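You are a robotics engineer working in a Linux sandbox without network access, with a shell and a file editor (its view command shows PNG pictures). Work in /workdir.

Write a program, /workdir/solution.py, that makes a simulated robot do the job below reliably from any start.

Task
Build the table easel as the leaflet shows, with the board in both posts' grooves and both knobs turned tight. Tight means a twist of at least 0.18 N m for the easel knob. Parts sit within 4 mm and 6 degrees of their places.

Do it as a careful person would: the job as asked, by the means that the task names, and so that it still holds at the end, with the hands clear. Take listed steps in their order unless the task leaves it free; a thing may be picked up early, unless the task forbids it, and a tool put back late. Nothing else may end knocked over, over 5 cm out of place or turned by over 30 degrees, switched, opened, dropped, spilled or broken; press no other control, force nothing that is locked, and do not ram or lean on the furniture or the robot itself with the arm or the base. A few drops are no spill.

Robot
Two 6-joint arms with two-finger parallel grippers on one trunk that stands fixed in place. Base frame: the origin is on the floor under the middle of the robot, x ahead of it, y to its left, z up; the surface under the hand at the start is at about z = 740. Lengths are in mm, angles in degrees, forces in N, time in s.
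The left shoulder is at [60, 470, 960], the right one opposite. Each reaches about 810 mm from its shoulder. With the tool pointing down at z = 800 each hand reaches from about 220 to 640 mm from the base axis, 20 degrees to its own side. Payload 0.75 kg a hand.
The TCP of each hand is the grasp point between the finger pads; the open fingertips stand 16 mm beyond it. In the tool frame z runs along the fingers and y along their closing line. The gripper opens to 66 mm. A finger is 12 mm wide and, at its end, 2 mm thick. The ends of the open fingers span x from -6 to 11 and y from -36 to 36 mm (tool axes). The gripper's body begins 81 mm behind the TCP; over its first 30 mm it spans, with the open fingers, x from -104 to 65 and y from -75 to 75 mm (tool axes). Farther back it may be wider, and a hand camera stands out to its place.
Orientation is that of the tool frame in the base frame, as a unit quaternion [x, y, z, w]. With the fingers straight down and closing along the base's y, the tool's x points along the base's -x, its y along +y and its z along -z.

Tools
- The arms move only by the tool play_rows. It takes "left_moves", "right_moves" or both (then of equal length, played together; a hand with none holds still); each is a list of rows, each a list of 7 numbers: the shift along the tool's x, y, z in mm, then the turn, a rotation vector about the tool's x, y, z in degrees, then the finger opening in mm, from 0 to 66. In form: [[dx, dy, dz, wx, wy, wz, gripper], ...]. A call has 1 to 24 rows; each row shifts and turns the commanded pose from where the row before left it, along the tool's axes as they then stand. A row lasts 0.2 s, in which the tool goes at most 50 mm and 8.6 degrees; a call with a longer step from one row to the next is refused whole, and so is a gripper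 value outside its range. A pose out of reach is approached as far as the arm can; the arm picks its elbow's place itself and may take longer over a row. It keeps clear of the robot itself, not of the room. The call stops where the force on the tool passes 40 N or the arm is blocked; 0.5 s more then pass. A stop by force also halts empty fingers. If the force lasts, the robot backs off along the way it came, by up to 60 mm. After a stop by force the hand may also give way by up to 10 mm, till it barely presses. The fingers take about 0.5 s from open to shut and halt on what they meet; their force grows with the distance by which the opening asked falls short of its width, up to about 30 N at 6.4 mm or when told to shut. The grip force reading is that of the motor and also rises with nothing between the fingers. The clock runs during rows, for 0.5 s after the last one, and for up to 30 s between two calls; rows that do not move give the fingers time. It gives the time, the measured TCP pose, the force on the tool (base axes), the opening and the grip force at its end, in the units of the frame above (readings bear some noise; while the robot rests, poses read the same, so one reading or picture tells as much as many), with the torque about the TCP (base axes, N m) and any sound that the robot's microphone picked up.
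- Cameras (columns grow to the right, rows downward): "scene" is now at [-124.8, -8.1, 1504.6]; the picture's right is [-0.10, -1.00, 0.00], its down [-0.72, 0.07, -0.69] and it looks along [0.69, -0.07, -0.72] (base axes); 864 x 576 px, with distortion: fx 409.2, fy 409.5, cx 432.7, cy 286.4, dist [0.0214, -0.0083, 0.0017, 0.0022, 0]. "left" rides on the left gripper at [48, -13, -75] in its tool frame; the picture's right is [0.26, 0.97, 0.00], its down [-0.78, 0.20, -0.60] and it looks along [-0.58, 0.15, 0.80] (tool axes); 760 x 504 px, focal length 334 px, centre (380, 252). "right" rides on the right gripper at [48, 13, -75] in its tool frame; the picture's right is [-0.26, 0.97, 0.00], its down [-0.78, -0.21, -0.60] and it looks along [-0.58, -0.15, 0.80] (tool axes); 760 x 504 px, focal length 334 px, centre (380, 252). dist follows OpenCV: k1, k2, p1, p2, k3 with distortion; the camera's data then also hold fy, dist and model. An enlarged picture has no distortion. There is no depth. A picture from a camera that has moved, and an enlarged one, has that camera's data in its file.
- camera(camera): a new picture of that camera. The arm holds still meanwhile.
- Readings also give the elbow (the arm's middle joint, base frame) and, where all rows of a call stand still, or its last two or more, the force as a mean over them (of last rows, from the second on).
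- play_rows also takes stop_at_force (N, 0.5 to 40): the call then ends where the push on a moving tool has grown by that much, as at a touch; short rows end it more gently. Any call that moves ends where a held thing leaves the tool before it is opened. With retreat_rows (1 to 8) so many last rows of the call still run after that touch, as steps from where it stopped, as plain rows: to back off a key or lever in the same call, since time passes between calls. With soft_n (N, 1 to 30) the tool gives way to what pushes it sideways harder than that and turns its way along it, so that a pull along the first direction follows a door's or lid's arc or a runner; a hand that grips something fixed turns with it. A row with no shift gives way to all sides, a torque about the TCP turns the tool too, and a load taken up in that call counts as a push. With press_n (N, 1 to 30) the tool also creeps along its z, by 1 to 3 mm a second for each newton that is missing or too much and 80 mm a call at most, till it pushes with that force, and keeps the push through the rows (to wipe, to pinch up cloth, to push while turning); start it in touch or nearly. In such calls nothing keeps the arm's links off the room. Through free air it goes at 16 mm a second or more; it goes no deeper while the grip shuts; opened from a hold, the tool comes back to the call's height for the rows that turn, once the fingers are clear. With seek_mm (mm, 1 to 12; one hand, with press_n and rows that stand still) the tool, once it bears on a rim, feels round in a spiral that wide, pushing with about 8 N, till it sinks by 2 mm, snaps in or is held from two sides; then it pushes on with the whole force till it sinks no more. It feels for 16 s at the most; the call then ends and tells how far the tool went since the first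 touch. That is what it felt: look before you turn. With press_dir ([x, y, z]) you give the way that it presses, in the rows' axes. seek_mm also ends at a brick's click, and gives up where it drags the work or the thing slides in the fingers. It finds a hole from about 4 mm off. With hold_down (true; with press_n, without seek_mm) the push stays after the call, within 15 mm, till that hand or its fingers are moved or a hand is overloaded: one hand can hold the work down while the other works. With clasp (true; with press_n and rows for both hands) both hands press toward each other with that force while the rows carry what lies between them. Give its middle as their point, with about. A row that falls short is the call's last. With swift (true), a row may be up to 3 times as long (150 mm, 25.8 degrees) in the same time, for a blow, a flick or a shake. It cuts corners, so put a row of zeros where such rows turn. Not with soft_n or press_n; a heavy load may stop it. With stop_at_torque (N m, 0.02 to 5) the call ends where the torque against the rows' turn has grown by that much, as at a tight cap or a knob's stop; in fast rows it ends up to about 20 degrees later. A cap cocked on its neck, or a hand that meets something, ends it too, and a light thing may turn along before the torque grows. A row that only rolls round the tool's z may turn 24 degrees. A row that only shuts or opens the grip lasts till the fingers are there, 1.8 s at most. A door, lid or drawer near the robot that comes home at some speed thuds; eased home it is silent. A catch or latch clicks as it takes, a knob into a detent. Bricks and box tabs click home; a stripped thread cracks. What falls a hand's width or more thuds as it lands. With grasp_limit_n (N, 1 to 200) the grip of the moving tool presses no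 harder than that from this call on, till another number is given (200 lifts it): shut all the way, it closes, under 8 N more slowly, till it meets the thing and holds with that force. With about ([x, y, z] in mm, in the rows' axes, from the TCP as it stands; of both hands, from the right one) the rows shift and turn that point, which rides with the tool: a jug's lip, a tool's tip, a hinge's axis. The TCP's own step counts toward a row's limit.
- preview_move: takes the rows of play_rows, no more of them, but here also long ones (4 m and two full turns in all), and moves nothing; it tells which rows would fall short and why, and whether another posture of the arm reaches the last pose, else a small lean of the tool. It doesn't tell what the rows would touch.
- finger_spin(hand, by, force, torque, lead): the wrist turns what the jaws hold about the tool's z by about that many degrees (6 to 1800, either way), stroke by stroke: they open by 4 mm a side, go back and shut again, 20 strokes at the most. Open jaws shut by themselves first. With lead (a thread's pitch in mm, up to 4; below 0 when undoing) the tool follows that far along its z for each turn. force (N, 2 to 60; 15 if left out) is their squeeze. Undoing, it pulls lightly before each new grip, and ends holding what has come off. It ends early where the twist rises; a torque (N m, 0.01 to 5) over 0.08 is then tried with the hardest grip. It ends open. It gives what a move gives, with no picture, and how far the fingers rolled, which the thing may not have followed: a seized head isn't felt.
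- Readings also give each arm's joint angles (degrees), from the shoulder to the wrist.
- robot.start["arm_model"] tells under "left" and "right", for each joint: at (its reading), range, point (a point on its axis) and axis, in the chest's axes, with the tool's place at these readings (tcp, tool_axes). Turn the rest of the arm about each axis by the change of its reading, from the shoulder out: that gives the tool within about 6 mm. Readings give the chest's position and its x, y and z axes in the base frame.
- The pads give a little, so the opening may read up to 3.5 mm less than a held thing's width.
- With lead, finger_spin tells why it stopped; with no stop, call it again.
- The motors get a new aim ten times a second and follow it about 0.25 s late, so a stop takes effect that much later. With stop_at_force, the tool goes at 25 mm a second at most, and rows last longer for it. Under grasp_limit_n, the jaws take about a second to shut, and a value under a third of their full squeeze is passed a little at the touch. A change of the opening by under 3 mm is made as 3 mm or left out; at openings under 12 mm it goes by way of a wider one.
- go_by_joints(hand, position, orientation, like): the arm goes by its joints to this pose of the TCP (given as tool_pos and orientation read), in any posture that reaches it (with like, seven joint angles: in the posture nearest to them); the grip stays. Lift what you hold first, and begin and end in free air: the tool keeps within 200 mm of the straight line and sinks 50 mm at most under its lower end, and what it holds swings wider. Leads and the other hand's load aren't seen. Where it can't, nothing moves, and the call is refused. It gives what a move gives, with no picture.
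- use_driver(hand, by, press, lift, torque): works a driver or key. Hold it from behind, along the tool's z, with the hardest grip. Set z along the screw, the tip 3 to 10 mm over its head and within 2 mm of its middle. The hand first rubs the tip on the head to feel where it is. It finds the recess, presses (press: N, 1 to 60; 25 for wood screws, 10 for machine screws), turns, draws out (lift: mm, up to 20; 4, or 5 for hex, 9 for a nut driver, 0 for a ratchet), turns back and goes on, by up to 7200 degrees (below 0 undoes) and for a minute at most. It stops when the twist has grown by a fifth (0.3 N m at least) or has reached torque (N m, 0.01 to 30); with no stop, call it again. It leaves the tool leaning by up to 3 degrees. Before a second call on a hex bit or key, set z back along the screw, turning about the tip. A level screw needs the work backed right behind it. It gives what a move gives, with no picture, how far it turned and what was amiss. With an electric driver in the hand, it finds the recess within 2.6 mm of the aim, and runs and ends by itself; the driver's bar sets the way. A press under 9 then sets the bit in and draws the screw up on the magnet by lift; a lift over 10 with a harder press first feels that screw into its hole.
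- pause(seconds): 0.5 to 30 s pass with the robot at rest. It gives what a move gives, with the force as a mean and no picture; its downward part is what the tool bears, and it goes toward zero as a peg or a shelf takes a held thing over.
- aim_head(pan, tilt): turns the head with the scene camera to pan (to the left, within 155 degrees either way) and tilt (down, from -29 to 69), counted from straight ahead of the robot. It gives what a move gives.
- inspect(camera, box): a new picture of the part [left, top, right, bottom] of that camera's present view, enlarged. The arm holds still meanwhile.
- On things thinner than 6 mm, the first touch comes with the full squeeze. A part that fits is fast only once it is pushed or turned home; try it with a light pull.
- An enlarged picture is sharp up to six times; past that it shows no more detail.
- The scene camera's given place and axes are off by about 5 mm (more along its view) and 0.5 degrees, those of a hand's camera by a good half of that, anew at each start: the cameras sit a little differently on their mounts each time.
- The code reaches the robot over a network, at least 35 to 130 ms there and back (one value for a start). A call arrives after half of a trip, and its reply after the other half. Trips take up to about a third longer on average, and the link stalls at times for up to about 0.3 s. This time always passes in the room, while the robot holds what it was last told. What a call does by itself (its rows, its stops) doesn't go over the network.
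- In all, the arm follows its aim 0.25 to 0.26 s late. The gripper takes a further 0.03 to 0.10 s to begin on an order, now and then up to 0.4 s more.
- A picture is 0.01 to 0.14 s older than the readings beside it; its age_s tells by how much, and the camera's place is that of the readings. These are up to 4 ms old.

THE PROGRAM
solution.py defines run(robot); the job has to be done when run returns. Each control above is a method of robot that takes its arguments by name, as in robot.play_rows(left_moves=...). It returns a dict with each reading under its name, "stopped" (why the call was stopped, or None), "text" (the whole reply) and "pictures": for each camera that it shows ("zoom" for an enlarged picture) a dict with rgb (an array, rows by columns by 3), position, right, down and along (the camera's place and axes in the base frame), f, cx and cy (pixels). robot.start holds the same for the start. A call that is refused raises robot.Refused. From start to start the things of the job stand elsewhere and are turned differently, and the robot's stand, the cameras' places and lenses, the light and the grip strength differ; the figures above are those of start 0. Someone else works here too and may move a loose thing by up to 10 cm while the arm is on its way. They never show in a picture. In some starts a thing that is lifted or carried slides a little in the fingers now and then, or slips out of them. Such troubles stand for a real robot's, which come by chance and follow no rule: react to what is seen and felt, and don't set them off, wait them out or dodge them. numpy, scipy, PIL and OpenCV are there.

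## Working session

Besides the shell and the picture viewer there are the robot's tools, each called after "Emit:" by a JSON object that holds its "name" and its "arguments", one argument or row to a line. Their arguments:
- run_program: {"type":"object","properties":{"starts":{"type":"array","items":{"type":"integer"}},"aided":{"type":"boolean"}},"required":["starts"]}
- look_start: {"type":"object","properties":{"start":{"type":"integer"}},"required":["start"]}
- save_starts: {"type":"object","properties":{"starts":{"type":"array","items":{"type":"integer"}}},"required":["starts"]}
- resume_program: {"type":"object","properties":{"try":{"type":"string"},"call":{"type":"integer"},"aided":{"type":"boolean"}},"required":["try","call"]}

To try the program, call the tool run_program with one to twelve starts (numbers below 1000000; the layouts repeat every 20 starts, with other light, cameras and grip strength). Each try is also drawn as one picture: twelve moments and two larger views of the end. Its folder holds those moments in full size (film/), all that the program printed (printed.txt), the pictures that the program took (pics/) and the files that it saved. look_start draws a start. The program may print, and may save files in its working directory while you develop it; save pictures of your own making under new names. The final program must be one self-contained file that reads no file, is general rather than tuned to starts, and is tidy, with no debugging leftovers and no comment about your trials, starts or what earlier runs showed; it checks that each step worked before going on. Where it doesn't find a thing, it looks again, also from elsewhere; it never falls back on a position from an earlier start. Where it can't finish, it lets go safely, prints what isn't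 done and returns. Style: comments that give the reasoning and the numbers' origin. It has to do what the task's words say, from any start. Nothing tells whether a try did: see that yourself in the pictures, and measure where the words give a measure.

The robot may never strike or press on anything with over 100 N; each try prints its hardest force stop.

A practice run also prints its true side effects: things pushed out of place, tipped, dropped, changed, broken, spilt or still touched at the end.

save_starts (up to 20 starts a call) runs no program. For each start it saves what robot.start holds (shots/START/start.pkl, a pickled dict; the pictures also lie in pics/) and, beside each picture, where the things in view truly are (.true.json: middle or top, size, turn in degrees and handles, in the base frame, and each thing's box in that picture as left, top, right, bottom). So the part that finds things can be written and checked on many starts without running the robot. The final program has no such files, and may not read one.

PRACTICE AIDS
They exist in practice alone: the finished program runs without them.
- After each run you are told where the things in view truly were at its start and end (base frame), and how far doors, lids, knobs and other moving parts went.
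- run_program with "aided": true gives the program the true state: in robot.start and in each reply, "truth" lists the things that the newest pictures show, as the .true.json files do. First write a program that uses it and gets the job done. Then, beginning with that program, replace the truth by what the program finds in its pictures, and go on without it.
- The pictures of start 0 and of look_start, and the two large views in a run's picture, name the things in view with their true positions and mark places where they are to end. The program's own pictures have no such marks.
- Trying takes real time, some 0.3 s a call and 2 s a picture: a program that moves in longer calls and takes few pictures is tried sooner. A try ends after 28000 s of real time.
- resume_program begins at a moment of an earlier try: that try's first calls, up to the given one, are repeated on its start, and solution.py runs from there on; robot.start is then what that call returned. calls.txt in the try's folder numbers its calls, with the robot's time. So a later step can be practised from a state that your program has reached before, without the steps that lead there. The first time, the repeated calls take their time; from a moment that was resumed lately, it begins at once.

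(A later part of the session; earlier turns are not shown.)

```bash
cd /workdir && cat src/40_kinematics.py src/50_arm.py src/60_eyes.py
```

```text
# ---------------------------------------------------------------------------
# The arms' kinematics. Link lengths and ranges are those of robot.start["arm_model"].
# Joints: waist, shoulder, elbow, forearm roll, wrist pitch, wrist roll. The left arm's
# readings mirror the right one's; here both are counted as the right arm's.
# ---------------------------------------------------------------------------

SIDE = dict(left=1, right=-1)
UPPER_ARM = np.array([59.55, 0, 300])
FOREARM, WRIST_TO_TCP = 300.0, 199.8
JOINT_LOW = np.array([-175, -104, 2, -175, -105, -175])
JOINT_HIGH = np.array([175, 70, 178, 175, 126, 175])
JOINT_AXES = np.array([Z, Y, Y, X, Y, X])
FLANGE = frame(X, -Z, (WRIST_TO_TCP, 0, 0))


def shoulder(side):
    return np.array([60.0, 470.0 * side, 960.0])


def links(side, q):
    """The frames just after each joint, and the tool's."""
    steps = (shift(*shoulder(side)), np.eye(4), shift(*UPPER_ARM) @ turn(Y, -90), np.eye(4), shift(FOREARM), np.eye(4))
    frames, t = [], np.eye(4)
    for step, axis, angle in zip(steps, JOINT_AXES, q):
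        t = t @ step @ turn(axis, angle)
        frames.append(t)
    return frames + [t @ FLANGE]


def forward(side, q):
    return links(side, q)[-1]


def jacobian(side, q):
    """The tool's shift and turn, in the room's axes, for a degree of each joint."""
    frames = np.array(links(side, q))
    axes = np.einsum("jab,jb->ja", frames[:6, :3, :3], JOINT_AXES)
    return np.c_[np.radians(np.cross(axes, frames[6, :3, 3] - frames[:6, :3, 3])), axes].T


def postures(side, tool, margin=0.0):
    """The joint angles, elbow up, that give this pose and keep `margin` degrees from the stops."""
    wrist = apply(tool, [0, 0, -WRIST_TO_TCP]) - shoulder(side)
    out, span, upper = np.hypot(*wrist[:2]), np.linalg.norm(wrist), np.linalg.norm(UPPER_ARM)
    if not 60 < span < upper + FOREARM - 1e-3:
        return []
    rise = np.degrees(np.arctan2(wrist[2], out) + np.arccos((upper ** 2 + span ** 2 - FOREARM ** 2) / (2 * upper * span)))
    bend = np.degrees(np.arccos((span ** 2 - upper ** 2 - FOREARM ** 2) / (2 * upper * FOREARM)))
    crank = np.degrees(np.arctan2(UPPER_ARM[0], UPPER_ARM[2]))
    arm = [heading(wrist), 90 - rise - crank, bend + crank]
    r = (turn(Z, arm[0]) @ turn(Y, arm[1] + arm[2] - 90))[:3, :3].T @ tool[:3, :3] @ FLANGE[:3, :3].T
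    found = []
    for s in (1, -1):
        q = np.r_[arm, np.degrees([np.arctan2(s * r[1, 0], -s * r[2, 0]), s * np.arccos(np.clip(r[0, 0], -1, 1)),
                                   np.arctan2(s * r[0, 1], s * r[0, 2])])]
        if np.all((q > JOINT_LOW + margin) & (q < JOINT_HIGH - margin)):
            found.append(q)
    return found


def nearest_posture(side, tool, near, margin=0.0):
    return min(postures(side, tool, margin), key=lambda q: np.abs(q - near).sum(), default=None)


# ---------------------------------------------------------------------------
# An arm: where it truly is, and how to bring it somewhere in spite of sag and friction.
# ---------------------------------------------------------------------------

class Trouble(Exception):
    """A step went wrong; the hands can be freed and the step tried anew."""


class Arm:
    """`q` holds the joint readings, `tool` is the body at the tool's true pose.

    The two differ by `errors`: six joint offsets, the shift and turn of the shoulder, a shift of the TCP,
    and a leftover that holds only near the present posture. Each look improves them (a Kalman filter)."""
    # The readings are said to be some mm and 2 to 6 degrees off; nearly all of that sits in the wrist.
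    SPREAD = np.r_[0.8, 0.8, 0.8, 3, 3, 3, 6, 6, 4, 0.4, 0.4, 0.5, 1, 1, 1, 0.7, 0.7, 0.7, 0.18, 0.18, 0.18]
    # Link masses (kg) at their centres, for arms of this build: (joint before the link, mass, centre).
    MASSES = ((1, 0.8, (30, 0, 200)), (2, 0.32, (110, 0, 0)), (3, 0.4, (270, 0, 0)), (4, 0.12, (30, 0, 0)),
              (5, 0.65, (110, 0, 15)))
    SOFTNESS = np.array([0.7, 0.14, 0.15, 0.7, 0.45, 0])     # degrees that a joint gives for each N m
    FRICTION = np.array([0.26, 0.72, 0.48, 0.16, 0.1, 0.3])  # degrees by which a moving joint trails its aim
    SCATTER = np.array([0.04, 0.05, 0.05, 0.2, 0.15, 0.25])  # degrees by which it misses even so
    LEARNING = np.array([0.4, 0.4, 0.35, 0.12, 0.12, 0.12])  # the wrist's misses are mostly chance

    def __init__(self, robot, hand):
        self.robot, self.hand, self.side = robot, hand, SIDE[hand]
        self.mirror = np.array([-self.side, 1, 1, -self.side, 1, -self.side])
        self.errors, self.covariance = np.zeros(len(self.SPREAD)), np.diag(self.SPREAD ** 2)
        self.trails = np.array([-self.FRICTION, self.FRICTION])      # going down and going up
        self.tool = Body("tool", palm_shape(self.side))
        self.camera = Body("camera", parent=self.tool)
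        self.fingers = [Body("finger", finger_shape(s), parent=self.tool) for s in (-1, 1)]
        self.limbs = [Body("upper arm", UPPER_ARM_SHAPE), Body("forearm", FOREARM_SHAPE)]
        self.bodies = [self.tool, *self.fingers, *self.limbs]
        self.q = self.aim = self.held = self.grasp = None
        self.read(robot.start)
        self.grip = self.opening

    # -- where it is

    def read(self, reply):
        self.opening = reply[self.hand + "_grip_width"]
        for finger, s in zip(self.fingers, (-1, 1)):
            finger.local = shift(0, s * self.opening / 2, 0)
        # Joints and pose are both rounded; together they give the joints more finely.
        joints = np.array(reply[self.hand + "_joint angles"])[[0, 1, 3, 4, 5, 6]] * self.mirror
        reading = pose(Rotation.from_quat(reply[self.hand + "_orientation"]).as_matrix(), reply[self.hand + "_tool_pos"])
        system = np.r_[jacobian(self.side, joints), 0.7 * np.eye(6)]
        miss = np.r_[difference(reading, forward(self.side, joints)), np.zeros(6)]
        q = joints + np.linalg.lstsq(system, miss, rcond=None)[0]
        if self.q is not None:
            kept = np.ones(len(self.SPREAD))
            kept[-6:] = np.exp(-np.abs(q - self.q).max() / 40)       # the leftover fades over some 40 degrees
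            self.errors = self.errors * kept
            self.covariance = self.covariance * np.outer(kept, kept) + np.diag((1 - kept ** 2) * self.SPREAD ** 2)
        self.q = q
        self.update_bodies()

    def update_bodies(self):
        self.tool.local = self.model(self.q)
        for limb, where in zip(self.limbs, self.limb_poses(self.q)):
            limb.local = where

    def model(self, q, errors=None):
        e = self.errors if errors is None else errors
        tool = twist(e[6:12], shoulder(self.side)) @ forward(self.side, q + e[:6]) @ shift(*e[12:15])
        return twist(e[15:], tool[:3, 3]) @ tool

    def limb_poses(self, q):
        frames = links(self.side, q + self.errors[:6])
        return frames[1], frames[3]

    def postures(self, tool, margin=0.0):
        """The joint readings at which the tool truly has this pose."""
        e = self.errors
        plain = inverse(twist(e[6:12], shoulder(self.side))) @ twist(-e[15:], tool[:3, 3]) @ tool @ shift(*-e[12:15])
        found = [q - e[:6] for q in postures(self.side, plain)]
        return [q for q in found if np.all((q > JOINT_LOW + margin) & (q < JOINT_HIGH - margin))]

    def posture(self, tool, near, margin=0.0):
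        """The same, in the posture that `near` has, or None."""
        q = min(self.postures(tool, margin), key=lambda q: np.abs(q - near).sum(), default=None)
        return q if q is not None and np.abs(q - near).max() < 70 else None

    def before_look(self):
        self.covariance[-6:, -6:] += 0.06 * np.diag(self.SPREAD[-6:] ** 2)
        self.gradient = np.array([difference(self.model(self.q, self.errors + step), self.tool.local) / 0.01
                                  for step in 0.01 * np.eye(len(self.errors))]).T
        self.tool.doubt = self.gradient @ self.covariance @ self.gradient.T

    def learn(self, fit):
        gain = self.covariance @ self.gradient.T @ np.linalg.inv(self.tool.doubt)
        self.errors = self.errors + gain @ fit.moved(self.tool)
        self.covariance = self.covariance - gain @ (self.tool.doubt - fit.doubt(self.tool)) @ gain.T
        self.errors[15:] += difference(self.tool.local, self.model(self.q))      # what the linear step missed
        self.update_bodies()

    # -- how it moves

    def sag(self, q):
        frames = links(self.side, q)
        torque = np.zeros(6)
        for j, (f, axis) in enumerate(zip(frames, JOINT_AXES)):
            for k, mass, centre in self.MASSES:
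                if k >= j:
                    torque[j] += np.cross(apply(frames[k], centre) - f[:3, 3], -9.81e-3 * mass * Z) @ f[:3, :3] @ axis
        return self.SOFTNESS * torque

    def aim_for(self, q, going=0.0):
        """The aim that brings the joints to q as they go this way, or that keeps them there."""
        share = np.clip(going / 0.06, -0.5, 0.5) + 0.5
        return q - self.sag(q) + share * self.trails[1] + (1 - share) * self.trails[0]

    def lead(self, q, force):
        """How far the aims must lie beyond q for the tool to push with this force."""
        return self.SOFTNESS * np.degrees(force @ jacobian(self.side, q)[:3]) / 1000

    def aims_along(self, path):
        """Each joint's aim leads it by its friction."""
        going = np.diff(path, axis=0)
        return [self.aim_for(q, way) for q, way in zip(path, [going[0], *going])]

    def jump(self, q, halvings=3):
        """Goes by the joints. The robot refuses wide swings, so those are made in halves."""
        aim = self.aim_for(q, q - self.q)
        tool = forward(self.side, aim)
        try:
            reply = self.robot.go_by_joints(hand=self.hand, position=tool[:3, 3].tolist(),
                                            orientation=Rotation.from_matrix(tool[:3, :3]).as_quat().tolist(),
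                                            like=np.insert(q * self.mirror, 2, 0).tolist())
        except self.robot.Refused as refusal:
            if not halvings:
                raise Trouble(f"the {self.hand} arm can't go there: {refusal}")
            self.jump((self.q + q) / 2, halvings - 1)
            return self.jump(q, halvings - 1)
        self.aim = aim
        self.take(reply)

    def take(self, reply):
        self.read(reply)
        if reply["stopped"]:
            self.aim = None
            raise Trouble(f"the {self.hand} arm was stopped: {reply['stopped']}")

    def rows(self, aims):
        """Rows are steps from the commanded pose, which is unknown after a stop till a jump sets it anew."""
        if self.aim is None:
            self.jump(self.q)
        tools = [forward(self.side, aim) for aim in (self.aim, *aims)]
        self.aim = aims[-1]
        steps = [inverse(a) @ b for a, b in zip(tools, tools[1:])]
        return [[*step[:3, 3].tolist(), *rotvec(step).tolist(), float(self.grip)] for step in steps]

    def play(self, aims):
        rows = self.rows(aims)
        for start in range(0, len(rows), 24):
            try:
                self.take(self.robot.play_rows(**{self.hand + "_moves": rows[start:start + 24]}))
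            except self.robot.Refused as refusal:
                self.aim = None
                raise Trouble(f"the {self.hand} arm can't move so: {refusal}")

    def trace(self, tools, near, margin=1.0):
        """The postures, one following from the other, for a run of poses; None if one is out of reach."""
        path = [near]
        for tool in tools:
            path.append(self.posture(tool, path[-1], margin))
            if path[-1] is None:
                return None
        return path[1:]

    def move(self, *tools, point=(0, 0, 0), pace=6.0, free=True):
        """Takes the tool's `point` in straight lines through its places in `tools`, by `pace` mm a row.
        At the end the aims fall back, so that the joints rest unstrained and don't creep."""
        steps = [self.tool.pose]
        for tool in tools:
            distance, angle = gap(tool, steps[-1], point)
            count = int(max(distance / pace, 3 * angle / pace)) + 1
            steps += [blend(steps[-1], tool, k / count, point) for k in range(1, count + 1)]
        path = self.trace(steps, self.q)
        if path is None:
            raise Trouble(f"the {self.hand} arm doesn't reach along its way")
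        aims = self.aims_along(path)
        self.play(aims[len(path) == 2:] + [aims[-1]] * 2 + [self.aim_for(path[-1])] * 2)
        if free:
            self.learn_friction(path[-1], path[-1] - path[-2])

    def learn_friction(self, wanted, going):
        """Only a move in free air tells how large the friction is."""
        miss = np.clip(wanted - self.q, -0.5, 0.5) * self.LEARNING * (np.abs(going) > 0.03)
        self.trails += miss * np.where([going < 0, going > 0], 1.0, 0.3)
        half = np.clip((self.trails[1] - self.trails[0]) / 2, 0.5 * self.FRICTION, 1.8 * self.FRICTION)
        self.trails = self.trails.mean(0) + np.array([-half, half])

    def nudge(self, tool, points, free=True):
        """A move of a few mm that brings the tool's `points` to their places in `tool`. Each joint that moves
        adds its own scatter, so only those are used that do more good than harm; the others keep their aims."""
        here, speeds = self.tool.pose, jacobian(self.side, self.q + self.errors[:6])
        weights = np.array([1, 1, 0.5]) / np.sqrt(len(points))      # height matters less; a degree counts as 0.7 mm
        system = np.vstack([(speeds[:3].T + np.cross(np.radians(speeds[3:].T), here[:3, :3] @ p)).T * weights[:, None]
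                            for p in points] + [0.7 * speeds[3:]])
        miss = np.r_[((apply(tool, points) - apply(here, points)) * weights).ravel(), 0.7 * difference(tool, here)[3:]]
        choices = []
        for used in np.array(list(itertools.product((0, 1), repeat=6)))[1:]:
            step = np.linalg.lstsq(system * used, miss, rcond=None)[0] * used
            choices.append((np.sum((system @ step - miss) ** 2) + np.sum((system * used * self.SCATTER) ** 2), step))
        step = min(choices, key=lambda choice: choice[0])[1]
        path = np.linspace(self.q, self.q + step, int(np.linalg.norm(miss) / 1.5) + 2)
        aims = self.aims_along(path)[len(path) == 2:]
        aims += [aims[-1]] * 2 + [self.aim_for(path[-1])] * 2
        self.play([aim if self.aim is None else np.where(step == 0, self.aim, aim) for aim in aims])
        note("      nudge", step, "miss", self.q - path[-1])
        if free:
            self.learn_friction(path[-1], step)

    def settle(self, tool, points, tolerance, tries):
        for _ in range(tries):
            miss = (apply(tool, points) - apply(self.tool.pose, points)) * (1, 1, 0.5)
            if np.linalg.norm(miss, axis=1).max() < tolerance and gap(tool, self.tool.pose)[1] < 1.2:
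                return
            self.nudge(tool, points)

    def relax(self):
        """Takes the strain out of the joints where they stand."""
        rest = self.aim_for(self.q)
        self.play(np.linspace(rest if self.aim is None else self.aim, rest, 5)[1:])

    def set_grip(self, opening, force=200):
        self.grip = opening
        still = [0, 0, 0, 0, 0, 0, float(opening)]
        self.take(self.robot.play_rows(**{self.hand + "_moves": [still] * 3}, grasp_limit_n=force))

# ---------------------------------------------------------------------------
# What is known of the room, and how it is found and kept up to date.
# ---------------------------------------------------------------------------

KIT = dict(tray=2, base=1, board=1, roll=1, rail=1, post=2, fork=2, cup=2, knob=2)
WORK_AREA = ((180, -700), (720, 700))      # what the hands can reach of the table
FIRM = 0.4      # of a thing that is where it should be, about twice this share of edges is found; of others half


def turns(axis, count, first=np.eye(4)):
    return [turn(axis, 360 * k / count) @ first for k in range(count)]


# The ways each thing can rest, that of the kit as delivered first. Those that share a silhouette
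# form a group, listed with the turn after which that silhouette repeats.
RESTS = dict(
    tray=[(180, [np.eye(4)])],
    base=[(180, turns(Z, 2))],
    board=[(180, [turn(X, -90)])],
    roll=[(180, [turn(Y, 90)])],
    rail=[(180, [np.eye(4)]), (180, [turn(X, 90)])],
    post=[(180, [r for roll in turns(Z, 4) for r in turns(Z, 2, turn(Y, -90) @ roll)]), (90, turns(Z, 4))],
    fork=[(180, turns(Z, 2, turn(X, -90))), (180, turns(Z, 2, turn(Y, 90))), (180, [np.eye(4), turn(X, 180)])],
    cup=[(1, [np.eye(4), turn(X, 180)]), (180, turns(Z, 2, turn(Y, 90)))],
    knob=[(1, [turn(Z, a) @ up for up in (np.eye(4), turn(X, 180)) for a in (0, 20, 40)]), (180, turns(Z, 2, turn(Y, 90)))])


def resting(shape, rotation):
    """The pose with this rotation that has the shape's middle over the origin and its lowest point on z = 0."""
    centred = rotation @ shift(*-shape.middle)
    return shift(0, 0, -apply(centred, shape.corners)[:, 2].min()) @ centred


def middle(body):
    return apply(body.pose, body.shape.middle)


def covers(body, point, margin=0.0):
    """Whether a point lies over a flat, oblong body."""
    local = apply(inverse(body.pose), [*point[:2], TABLE])
    return bool(np.all(np.abs(local[:2]) < body.shape.corners[:, :2].max(0) + margin))


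class Room:
    def __init__(self, robot):
        self.robot = robot
        self.arms = [Arm(robot, hand) for hand in SIDE]
        self.head = Body("head")
        self.things = []

    def all(self, kind):
        return [thing for thing in self.things if thing.name == kind]

    def holder(self, thing):
        return next((arm for arm in self.arms if arm.held is thing), None)

    def bodies(self):
        return self.things + [body for arm in self.arms for body in arm.bodies]

    # -- pictures

    def fit_camera(self, arm):
        """The hand's camera sits some mm off its stated place; the fingers in its picture tell by how much."""
        picture = self.robot.camera(camera=arm.hand)["pictures"][arm.hand]
        arm.balance = white_balance(picture["rgb"])
        arm.camera.local = inverse(forward(arm.side, arm.q)) @ stated_pose(picture)
        arm.camera.allow(2.5, 0.3)
        Fit([View(picture, arm.camera)], arm.fingers, [arm.camera])

    def hand_view(self, arm):
        return View(self.robot.camera(camera=arm.hand)["pictures"][arm.hand], arm.camera, balance=arm.balance)

    def face_table(self):
        self.robot.aim_head(pan=0, tilt=52)         # from 750 mm above the table and 550 mm short of its middle
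        picture = self.robot.camera(camera="scene")["pictures"]["scene"]
        self.whole = View(picture, self.head, stated_pose(picture))
        left, top, right, bottom = self.box(cuboid(*zip(*WORK_AREA), [TABLE]), 0)
        self.balance = white_balance(picture["rgb"][top:bottom, left:right])

    def box(self, points, margin):
        """The part of the scene camera's picture round these points, in its shape and enlarged six times at most."""
        pixels, depth = self.whole.project(points)
        size = self.whole.size
        spare = margin * self.whole.focal[0] / depth.mean()
        extent = size * np.clip(((np.ptp(pixels, axis=0) + 2 * spare) / size).max(), 1 / 6, 1)
        corner = np.clip((pixels.min(0) + pixels.max(0) - extent) / 2, 0, size - extent)
        return [int(v) for v in (*corner, *(corner + extent))]

    def scene_view(self, points, margin=30):
        picture = self.robot.inspect(camera="scene", box=self.box(points, margin))["pictures"]["zoom"]
        return View(picture, self.head, stated_pose(picture), self.balance)

    def wide_view(self):
        return self.scene_view(cuboid(*zip(*WORK_AREA), [TABLE]), 0)

    # -- following what is known

    def fit(self, views, arms=()):
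        """Fits all parts, and the hands that took pictures, to these views."""
        fingers = [finger for arm in arms for finger in arm.fingers]
        return Fit(views, self.parts() + fingers, self.parts() + [arm.tool for arm in arms], self.bodies())

    def look(self, arms, spots=(), wanted=()):
        """Takes a picture from each of these hands and an enlarged one round each group of points, and learns
        from them where things are and how the arms are off. The `wanted` things have to show where expected."""
        views = [self.hand_view(arm) for arm in arms] + [self.scene_view(points) for points in spots]
        for arm in arms:
            arm.before_look()
        fit = self.fit(views, arms)
        astray = [thing for thing in wanted if fit.firmness(thing) < FIRM]
        if astray:
            trace_fit(fit, "astray")
            fit.undo()
            for thing in astray:
                self.refind(thing, views)
            fit = self.fit(views, arms)
        trace_fit(fit)
        for thing in astray:
            if fit.firmness(thing) < FIRM:
                fit.undo()
                raise Trouble(f"the {thing.name} isn't where it was expected")
        for arm in arms:
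            arm.learn(fit)
        for thing in self.things:
            if fit.lengths([thing])[0] > 40:
                thing.doubt = thing.play

    def refind(self, thing, views):
        """Tries poses round the expected one: a held part slides and swings between the pads, a loose one
        shifts on its floor, and one that was let go over its place drops into it."""
        expected, holder = thing.local, self.holder(thing)
        if holder:
            down = -holder.tool.pose[2, :3] * (1, 0, 1)
            guesses = [shift(*down * slide) @ turn(Y, swing, PINCH) @ expected
                       for slide in (-5, 0, 6, 12) for swing in (0, -7, 7, -15, 15, -25, 25)]
            doubt = variances((3, 0.5, 3), (1.5, 4, 1.5))
        else:
            guesses = [shift(x, y) @ expected for x, y in itertools.product((0, -9, 9), repeat=2)] + thing.guesses
            doubt = variances((4, 4, 2), (2, 2, 4))
        results = []
        for guess in guesses:
            thing.local, thing.doubt = guess, doubt
            fit = Fit(views, [thing], [thing], self.bodies())
            results.append((fit.score(thing), thing.local, fit.firmness(thing) * (fit.lengths([thing])[0] > 20)))
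        _, best, firmness = max(results, key=lambda result: result[0])
        note("   refind", thing.name, round(firmness, 2), difference(best, expected, thing.pivot))
        thing.local = best if firmness >= FIRM else expected
        thing.loosen(1, 1)
        return firmness >= FIRM

    def review(self):
        """With the arms out of the way: what isn't where it was thought to be is looked for anew."""
        wide = self.wide_view()
        trays = self.all("tray")
        Fit([wide], trays, trays, self.bodies())
        fit = self.fit([wide])
        trace_fit(fit)
        doubtful = [part for part in self.parts() if fit.firmness(part) < 1.3 * FIRM]
        fit.undo()      # the wide picture is too coarse to improve on the closer ones
        for part in doubtful:
            if not self.refind(part, [self.scene_view(apply(part.pose, part.shape.corners))]):
                self.forget(part)
        self.complete(wide, self.scene_view)

    def forget(self, part):
        note("   lost", part.name, middle(part))
        for thing in self.things:
            if thing.parent is part:
                thing.attach(None)
        self.things.remove(part)

    def missing(self):
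        return [kind for kind, count in KIT.items() for _ in range(count - len(self.all(kind)))]

    def complete(self, wide, close_up):
        return [self.search(kind, wide, close_up) for kind in self.missing()]

    # -- finding things

    def floor(self, kind, point):
        """The height that a thing rests at there. The board's ribs are 12 mm high, the roll's cradle 2 mm."""
        if kind not in ("tray", "base"):
            if any(covers(base, point) for base in self.all("base")):
                return BASE_TOP
            if any(covers(tray, point) for tray in self.all("tray")):
                return TRAY_FLOOR + dict(board=12, roll=2).get(kind, 0)
        return TABLE

    def area(self):
        """The trays stand a little in from the table's near edge; its wooden front lies nearer than they."""
        if len(self.all("tray")) < 2:
            return WORK_AREA
        return (self.near_edge() - 12, WORK_AREA[0][1]), WORK_AREA[1]

    def near_edge(self):
        return min(apply(tray.pose, tray.shape.corners)[:, 0].min() for tray in self.all("tray"))

    def parts(self):
        return [thing for thing in self.things if thing.name != "tray"]

    def lay(self, thing):
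        """A loose thing may shift and turn in the plane."""
        thing.attach(None)
        thing.allow((0.7, 0.7, 0.25), (0.1, 0.1, 0.5 if thing.name != "knob" else 3), thing.shape.middle)

    def search(self, kind, wide, close_up):
        """Looks for one more thing of this kind in the view `wide`; `close_up` gives a view of some points."""
        shape, eye = SHAPES[kind], wide.pose[:3, 3]
        for period, rotations in RESTS[kind]:
            rest = resting(shape, rotations[0])
            usual = TABLE if kind in ("tray", "base") else TRAY_FLOOR + 12 * (kind == "board")
            lift = apply(rest, shape.middle)[2]
            results = []
            for _, x, y, angle in sightings(wide, shape, rest, usual, period, self.area(), self.things)[:6]:
                ray = np.array([x, y, usual + lift]) - eye
                spot = eye + ray * (BASE_TOP + lift - eye[2]) / ray[2]
                floor = self.floor(kind, spot if self.floor(kind, spot) == BASE_TOP else (x, y))
                spot = eye + ray * (floor + lift - eye[2]) / ray[2]
                place = shift(*spot[:2], floor) @ turn(Z, angle)
                view = close_up(apply(place @ rest, shape.corners))
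                results.append(max((self.test(kind, place @ resting(shape, r), view) for r in rotations), key=lambda r: r[0]))
                note("   cand", kind, np.round([_, x, y, angle], 2), np.round(results[-1][:2], 2))
                if results[-1][1] > 0.7:
                    break
            score, support, thing, view = max(results, key=lambda r: r[1], default=(0, 0, None, None))
            if support > (0.35 if kind == 'tray' else 0.5):
                self.lay(thing)
                self.things.append(thing)
                return view
        return None

    def test(self, kind, where, view):
        """How well a thing fits near this pose: its score, and the share of its edges that is found."""
        thing = Body(kind, SHAPES[kind], where)
        thing.allow((6, 6, 0), (0, 0, 12 if kind == "knob" else 5), thing.shape.middle)
        fit = Fit([view], [thing], [thing], self.bodies())
        found, expected = fit.lengths([thing])
        return fit.score(thing), found / max(expected, thing.shape.radius * 3), thing, view

    def take_stock(self):
        """Finds the kit. Things of known size on a level table also show how the head's camera is off."""
        wide = self.wide_view()
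        views = [view for view in self.complete(wide, self.scene_view) if view]
        self.head.allow((5, 5, 7), 0.5, wide.pose[:3, 3])
        for things, free in ((self.parts(), [self.head]), (self.all("tray"), [])):
            for thing in things:
                thing.doubt = variances((8, 8, 0), (0, 0, 3))
            fit = Fit(views, things, things + free, self.bodies())
            trace_fit(fit)
        for thing in self.things:
            thing.doubt = thing.play
```

```bash
cd /workdir && cat src/70_plan.py
```

```text
# ---------------------------------------------------------------------------
# Planning: room to move, ways between postures, and the choice of hand and grasp.
# ---------------------------------------------------------------------------

STANDOFF = 40.0     # from here the fingers go straight in
HOVER = 14.0        # a part is first held this far over the rim that it is to enter
TIGHT = 1.0         # the least clearance that a plan may have
# The table, and the robot's own platform, which ends 115 mm ahead of the shoulders.
FURNITURE = Body("furniture", block_shape(cuboid((150, 900), (-900, 900), (TABLE - 60, TABLE)),
                                          cuboid((-300, 175), (-620, 620), (TABLE, 836))))
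WALL_SHAPE = block_shape(cuboid((0, 300), (-700, 700), (TABLE, TABLE + 290)))


def clearance(movers, obstacles, enough=30.0):
    """The least distance between two lists of (shape, pose), or `enough` if that is less."""
    least = enough
    for shape, where in movers:
        centre = apply(where, shape.middle)
        for other, there in obstacles:
            if np.linalg.norm(centre - apply(there, other.middle)) > shape.radius + other.radius + least:
                continue
            relative = inverse(there) @ where
            for a, b, t in ((shape, other, relative), (other, shape, inverse(relative))):
                points, near = apply(t, a.skin), apply(t, a.middle)
                for solid in b.solids:
                    if solid.distance(near) < a.radius + least:
                        least = min(least, solid.distance(points).min())
    return least


def placed(bodies):
    return [(body.shape, body.pose) for body in bodies]


def hand_at(arm, tool, opening):
    return [(arm.tool.shape, tool)] + [(f.shape, tool @ shift(0, s * opening / 2)) for f, s in zip(arm.fingers, (-1, 1))]


def limbs_at(arm, q):
    return [(limb.shape, where) for limb, where in zip(arm.limbs, arm.limb_poses(q))]


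def strain(q):
    """What speaks against a posture: a straight elbow or wrist, where small moves take large turns,
    and joints near their stops."""
    to_stop = np.minimum(q - JOINT_LOW, JOINT_HIGH - q).min()
    return 12 * ramp(q[2], 50, 20) ** 2 + 14 * ramp(abs(q[4]), 28, 6) ** 2 + 6 * ramp(to_stop, 20, 3) + abs(q[3]) / 45


def pinches(kind):
    """Where a part may be gripped: (point, closing axis, width, what speaks against it), in its own axes."""
    if kind == "fork":
        return ([((0, 0, z), X, 34, abs(z - 46) / 5) for z in (38, 46, 54)]
                + [((0, 0, z), Y, 12, 1 + abs(z - 42) / 5) for z in (34, 42)])
    if kind == "post":      # near the middle its weight twists it least; the top is for a hand from above
        return [((0, 0, z), axis, 22, (z - 95) / 25 + against)
                for z in (100, 115, 130, 145, 160) for axis, against in ((Y, 0), (X, 1))]
    if kind == "rail":
        return [((x, 0, 0), axis, width, abs(x) / 6) for x in (-15, 0, 15) for axis, width in ((Y, 24), (Z, 12))]
    if kind == "roll":
        return [((0, 0, z), t[:3, 0], 42, abs(z) / 4) for z in (-12, 0, 12) for t in turns(Z, 24)[:12]]
    if kind == "cup":
        return [((0, 0, z), t[:3, 0], 44, abs(z - 38) / 8) for z in (38, 44) for t in turns(Z, 16)[:8]]
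    if kind == "knob":      # the pads lie on two lobes each
        return [((0, 0, 13), t[:3, 1], 30, 0) for t in turns(Z, 6)[:3]]


class Grasp:
    """The tool's pose in a part's frame, with the fingers closing along `axis` on `point`."""

    def __init__(self, point, axis, approach, width, cost=0.0, spare=14):
        self.local = frame(approach, np.cross(axis, approach), point) @ shift(*-PINCH)
        self.point, self.axis, self.width, self.cost = np.array(point, float), axis, width, cost
        self.opening, self.extra_rise = min(width + spare, 66), 0

    def holds(self, opening):
        """The pads give by 3.5 mm at most."""
        return opening > max(1.0, self.width - 4.5)

    def approach(self, where):
        """The tool's poses from the standoff to the grasp on a part at this pose."""
        return [where @ self.local @ shift(0, 0, -STANDOFF * share) for share in (1, 0.5, 0)]


class Scoop(Grasp):
    """The board lies on ribs, and the hand is too wide to take it level. So the hand, wide open and sloping
    as little as it can, slides its lower finger under a long edge. That finger lifts the edge as it closes."""
    BITE = 18.0       # of the board between the fingers: at a slope of 30 degrees that fills the gap under it

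    def __init__(self, edge, offset, skew, side, slope):
        inward = turn(Y, skew)[:3, :3] @ (-edge * Z)
        self.rim = np.array([offset, 0, edge * BOARD_HEIGHT / 2])
        super().__init__(self.rim + inward * (self.BITE - FINGER_TIP + PINCH[2]), side * Y, inward, 4,
                         abs(offset) / 12 + abs(skew) / 10 + (slope - 22) / 1.5, spare=62)
        self.edge, self.slope = edge, slope
        self.extra_rise = BOARD_HEIGHT * np.sin(np.radians(slope)) - self.opening / 2

    def approach(self, where):
        """Down to the floor before the edge, and in under it."""
        out, rim = where[:3, 2] * self.edge, apply(where, self.rim)
        tool = turn(np.cross(out, Z), self.slope, rim) @ where @ self.local
        # The board is 4 mm thick, and at the bite the finger's face has fallen back by 1.5 mm.
        under = shift(0, 0, -1.5) @ tool @ shift(0, np.sign(tool[2, 1]) * (self.opening / 2 + 1.5))
        before = shift(*(self.BITE + 8) * out) @ under
        return [shift(0, 0, STANDOFF) @ before, before, under]


def grasps(kind, where):
    """The grasps with the fingers closing about level, and not from below, on a part at this pose.
    On a thin part they are raised till the fingertips keep 1.5 mm off the floor."""
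    if kind == "board":
        return [Scoop(*choice) for choice in
                itertools.product((-1, 1), range(-28, 29, 14), range(-30, 31, 10), (-1, 1), (24, 27, 30, 33, 37))]
    found = []
    up = where[2, :3]
    floor = (SHAPES[kind].corners @ up).min()
    for point, axis, width, cost in pinches(kind):
        if abs(axis @ up) < 0.14:
            steepest = -unit(up - axis * (axis @ up))
            for tilt, side in itertools.product(range(-90, 91, 5 if kind == "fork" else 10), (-1, 1)):
                approach = turn(axis, tilt)[:3, :3] @ steepest
                below = (FINGER_TIP - PINCH[2]) * np.cos(np.radians(tilt)) + 5 * abs(np.sin(np.radians(tilt)))
                lift = max(0, floor + 1.5 + below - up @ point)
                found.append(Grasp(point + lift * up, side * axis, approach, width, cost + lift / 3 + abs(tilt) / 40,
                                   12 if kind == "fork" else 14))
    return found


def knob_grasps(where):
    """From straight above with the tool's own axis on the knob's, so that the wrist can spin it."""
    return [Grasp((*(t[:2, 0] * PINCH[0]), 15), -t[:3, 1], -Z, 30) for t in turns(Z, 6)] if where[2, 2] > 0.9 else []


class Goal:
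    """A place for a part: its pose in `parent`, how far it slides in from above, the points that go in first,
    the turns that leave it the same, and the goals `under` it. `part` is what has been put there."""

    def __init__(self, title, kind, parent, local, depth, tips=((0, 0, 0),), alike=(np.eye(4),), under=()):
        self.title, self.kind, self.parent, self.local = title, kind, parent, local
        self.depth, self.alike, self.under = depth, alike, under
        self.tips = np.array(tips, float)
        self.part = None

    def supports(self):
        return [goal.part for goal in self.under] or [self.parent]

    def poses(self):
        place = self.parent.pose @ self.local
        return [place @ same for same in self.alike]

    def nearest(self, where):
        """The pose here that is most like `where`; a round part keeps its spin."""
        end = max(self.poses(), key=lambda end: np.sum(end[:3, :3] * where[:3, :3]))
        return end @ turn(Z, rotvec(inverse(end) @ where)[2]) if self.kind in ("roll", "cup", "knob") else end

    def marks(self):
        """Where the tips belong."""
        return apply(self.parent.pose @ self.local, self.tips)

    def tips_of(self, where):
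        """Where they are on a part at this pose."""
        return apply(where @ inverse(self.nearest(where)), self.marks())

    def miss(self, where):
        return self.tips_of(where) - self.marks()


Plan = namedtuple("Plan", "cost arm part grasp start goal end arrival")


class Planner:
    def __init__(self, room):
        self.room = room

    def obstacles(self, arm, without=()):
        """Beyond the trays stands the leaflet, 265 mm high; a wall there keeps the hands off it."""
        far = max(apply(tray.pose, tray.shape.corners)[:, 0].max() for tray in self.room.all("tray"))
        wall = (WALL_SHAPE, shift(far + 15))
        others = [body for other in self.room.arms if other is not arm for body in other.bodies]
        return [wall] + placed(body for body in self.room.things + others + [FURNITURE] if body not in without)

    def way(self, arm, goal):
        """Postures through which the arm gets to `goal` by its joints. Where it can't go straight, it is
        raised at the shoulder or folded at the elbow on the way; failing that, detours are drawn by lot.
        The way keeps 22 mm from everything, but near its ends only as much as they have."""
        obstacles = self.obstacles(arm, [arm.held])

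        def room_at(q):
            tool = arm.model(q)
            load = [(arm.held.shape, tool @ arm.held.local)] if arm.held else []
            return clearance(hand_at(arm, tool, arm.opening) + limbs_at(arm, q) + load, obstacles, 22)

        ends = [(arm.tool.pose, room_at(arm.q)), (arm.model(goal), room_at(goal))]
        known = {}

        def free(a, b, slack):
            count = int(np.abs(b - a) @ (10, 10, 8, 5, 6, 3) / 22) + 2     # mm that the hand goes for a degree
            for share in sorted(np.arange(1, count + 1) / count, key=lambda s: abs(s - 0.5)):
                q = a + (b - a) * share
                needed = min([22] + [room - 1.5 + 0.25 * max(0, gap(arm.model(q), tool)[0] - slack) for tool, room in ends])
                if q.tobytes() not in known:
                    known[q.tobytes()] = room_at(q) if np.all((q > JOINT_LOW) & (q < JOINT_HIGH)) else -np.inf
                if known[q.tobytes()] < needed:
                    return False
            return True

        def escapes(q):
            """Straight up, and straight back along the fingers and then up."""
            tool = arm.model(q)
            runs = [[shift(0, 0, 70) @ tool], [shift(0, 0, 15) @ tool @ shift(0, 0, -60)]]
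            return [[]] + [run for run in (arm.trace(run, q) for run in runs) if run]

        lifts = [size * np.array(way) for size in (7, 14, 24, 36) for way in ((0, -1, 0, 0, 1, 0), (0, -1.3, 0.8, 0, 0.5, 0))]
        lot = np.random.default_rng(0)
        detours = []
        for out, back in itertools.product(escapes(arm.q), escapes(goal)):
            a, b = [arm.q, *out][-1], [goal, *back][-1]
            middles = [[]] + [vias for lift in lifts for vias in ([a + lift], [b + lift], [a + lift, b + lift])]
            middles += [[a + u, (a + b) / 2 + lifts[-1] + lot.normal(0, (15, 10, 15, 30, 25, 30)), b + v]
                        for u, v in lot.choice(lifts, (8, 2))]
            detours += [[arm.q, *out, *vias, *back, goal] for vias in middles]
        detours.sort(key=lambda path: np.abs(np.diff(path, axis=0)).sum() + 25 * len(path))
        for slack, path in itertools.product((25, 120), detours):
            if all(free(a, b, slack) for a, b in zip(path, path[1:])):
                return path[1:]
        raise Trouble(f"no free way for the {arm.hand} arm")

    def reach(self, arm, tools):
        """The least strain with which the arm goes through these poses, and its posture at the first."""
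        best = (np.inf, None)
        for q in arm.postures(tools[0], 4):
            path = arm.trace(tools, q, 4)
            if path and np.abs(np.diff(path, axis=0)).max() < 45:
                best = min(best, (max(map(strain, path)), q), key=lambda b: b[0])
        return best

    def room_for(self, arm, q, tools, opening, obstacles):
        """Clearance of the hand on a run of poses. The fingertips are well known and may come nearer."""
        least = np.inf
        for tool, q in zip(tools, arm.trace(tools, q)):
            hand = hand_at(arm, tool, opening)
            least = min(least, clearance(hand[:1] + limbs_at(arm, q), obstacles, 14) - 4, clearance(hand[1:], obstacles, 8) + 2)
            if least < TIGHT - 3:
                break
        return least

    def unseen(self, arm, tool, points):
        """The share of these points that lie outside the picture of the hand's camera."""
        x, y, z = apply(inverse(tool @ arm.camera.local), points).T
        return np.mean((np.abs(x) > 1.05 * z) | (np.abs(y) > 0.7 * z))

    def setting(self, tool, goal):
        """The tool's poses from over the goal down to it and back off it."""
        return [shift(0, 0, goal.depth + HOVER) @ tool, shift(0, 0, goal.depth / 2) @ tool, tool,
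                tool @ shift(0, 0, -STANDOFF / 2), tool @ shift(0, 0, -STANDOFF)]

    def transfer(self, part, start, rise, goal, options=None):
        """The best plan to take a part from the pose `start`, out of which it has to rise so far, to a goal.
        If it is in a hand already, only its pose at the goal is left to choose."""
        plans = []
        holder = self.room.holder(part)

        def taking(grasp):
            tools = grasp.approach(start)
            return tools + [shift(0, 0, rise + grasp.extra_rise) @ tools[-1]]

        for arm in [holder] if holder else self.room.arms:
            tried = {}      # on a round part many grasps and turns come to the same pose of the hand
            for grasp in [arm.grasp] if holder else grasps(part.name, start) if options is None else options:
                cost, q = (0, arm.q) if holder else self.reach(arm, taking(grasp))
                for end in goal.poses() if q is not None else ():
                    tool = end @ grasp.local
                    if tool[2, 2] < 0.1 + 0.3 * bool(holder):
                        key = (tool.round(1) + 0).tobytes()
                        if key not in tried:
                            more, there = self.reach(arm, self.setting(tool, goal))
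                            tried[key] = more + 4 * self.unseen(arm, tool, goal.marks()), there
                        more, there = tried[key]
                        if there is not None:
                            plans.append(Plan(grasp.cost + cost + more, arm, part, grasp, q, goal, end, there))
        best, known = None, {}
        needed = TIGHT - 3 * bool(holder)       # once the part is in the hand, the margins may be used up
        for plan in sorted(plans, key=lambda plan: plan.cost):
            if best and plan.cost >= best.cost:
                break
            arm, grasp = plan.arm, plan.grasp
            obstacles = self.obstacles(arm, [part])
            if (arm, grasp) not in known:
                own = clearance(hand_at(arm, grasp.local, grasp.opening), [(part.shape, np.eye(4))])
                known[arm, grasp] = np.inf if holder else (own > 2.5) * self.room_for(
                    arm, plan.start, taking(grasp), grasp.opening, obstacles)
            least = known[arm, grasp]
            if least > needed:
                tools = self.setting(plan.end @ grasp.local, goal)
                least = min(least, self.room_for(arm, plan.arrival, tools, grasp.opening, obstacles))
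            plan = plan._replace(cost=plan.cost + 6 * ramp(least, 8, TIGHT) ** 2)
            if least > needed and (best is None or plan.cost < best.cost):
                best = plan
        return best

    def wall_run(self, arm, wall, path, within):
        """The tool's poses that hold a wall of the base along its path, after and before one 40 mm off it.
        The hand leans to keep its wrist `within` so many mm of the shoulder: freely along the wall, since
        the pads pivot on it, and a little across it, since they taper."""
        along, across = np.radians(list(itertools.product(range(-50, 51, 2), range(-10, 11, 2)))).T
        leaning = unit(np.outer(np.tan(along), np.cross(wall.axis, Z)) + np.outer(np.tan(across), wall.axis) - Z)
        tools = []
        for where in path:
            spot, ways = apply(where, wall.point), leaning @ where[:3, :3].T
            far = np.linalg.norm(spot - (WRIST_TO_TCP + PINCH[2]) * ways - shoulder(arm.side), axis=1) - within
            way = ways[np.argmin(np.maximum(far, 0) ** 2 + (60 * along) ** 2 + (150 * across) ** 2)]
            tools.append(frame(way, np.cross(where[:3, :3] @ wall.axis, way), spot) @ shift(*-PINCH))
        return [tools[0] @ shift(0, 0, -STANDOFF), *tools, tools[-1] @ shift(0, 0, -STANDOFF)]

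    def drag(self, base, path):
        """For each arm a grasp on the wall between a cup's recess and the base's edge, and its poses and
        postures along the path; None if the hands can't both follow it."""
        pairs = []
        for sides in ((-1, 1), (1, -1)):
            choices = [[], []]
            for arm, side, options in zip(self.room.arms, sides, choices):
                obstacles = self.obstacles(arm, [base])
                walls = (((side * 114.5, CUP_Y, -8), X, 21), ((side * CUP_X, -80.5, -8), Y, 11))
                for (point, axis, width), flip, within in itertools.product(walls, (-1, 1), (575, 540, 480)):
                    wall = Grasp(point, flip * axis, -Z, width)
                    tools = self.wall_run(arm, wall, path, within)
                    cost, q = self.reach(arm, tools)
                    if q is not None and self.room_for(arm, q, tools, wall.opening, obstacles) > TIGHT:
                        options.append((cost + 4 * max(1 + tool[2, 2] for tool in tools), wall, tools, arm.trace(tools, q)))
            pairs += itertools.product(*choices)
        best = (np.inf, None)
        for pair in sorted(pairs, key=lambda pair: pair[0][0] + pair[1][0]):
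            cost, least = pair[0][0] + pair[1][0], 30
            for k in range(0, len(path) + 2, 2):
                if least > 8 and cost + (30 - least) / 4 < best[0]:
                    least = clearance(*(hand_at(arm, tools[k], wall.opening) + limbs_at(arm, postures[k])
                                        for arm, (_, wall, tools, postures) in zip(self.room.arms, pair)), least)
            if least > 8 and cost + (30 - least) / 4 < best[0]:
                best = (cost + (30 - least) / 4, [option[1:] for option in pair])
        if best[1]:
            note("drag", round(best[0], 1), [(o[0].point, o[2][0].round(), o[2][-1].round(), round(max(angle_between(t[:3, 2], -Z) for t in o[1]))) for o in best[1]])
        return best[1]
```

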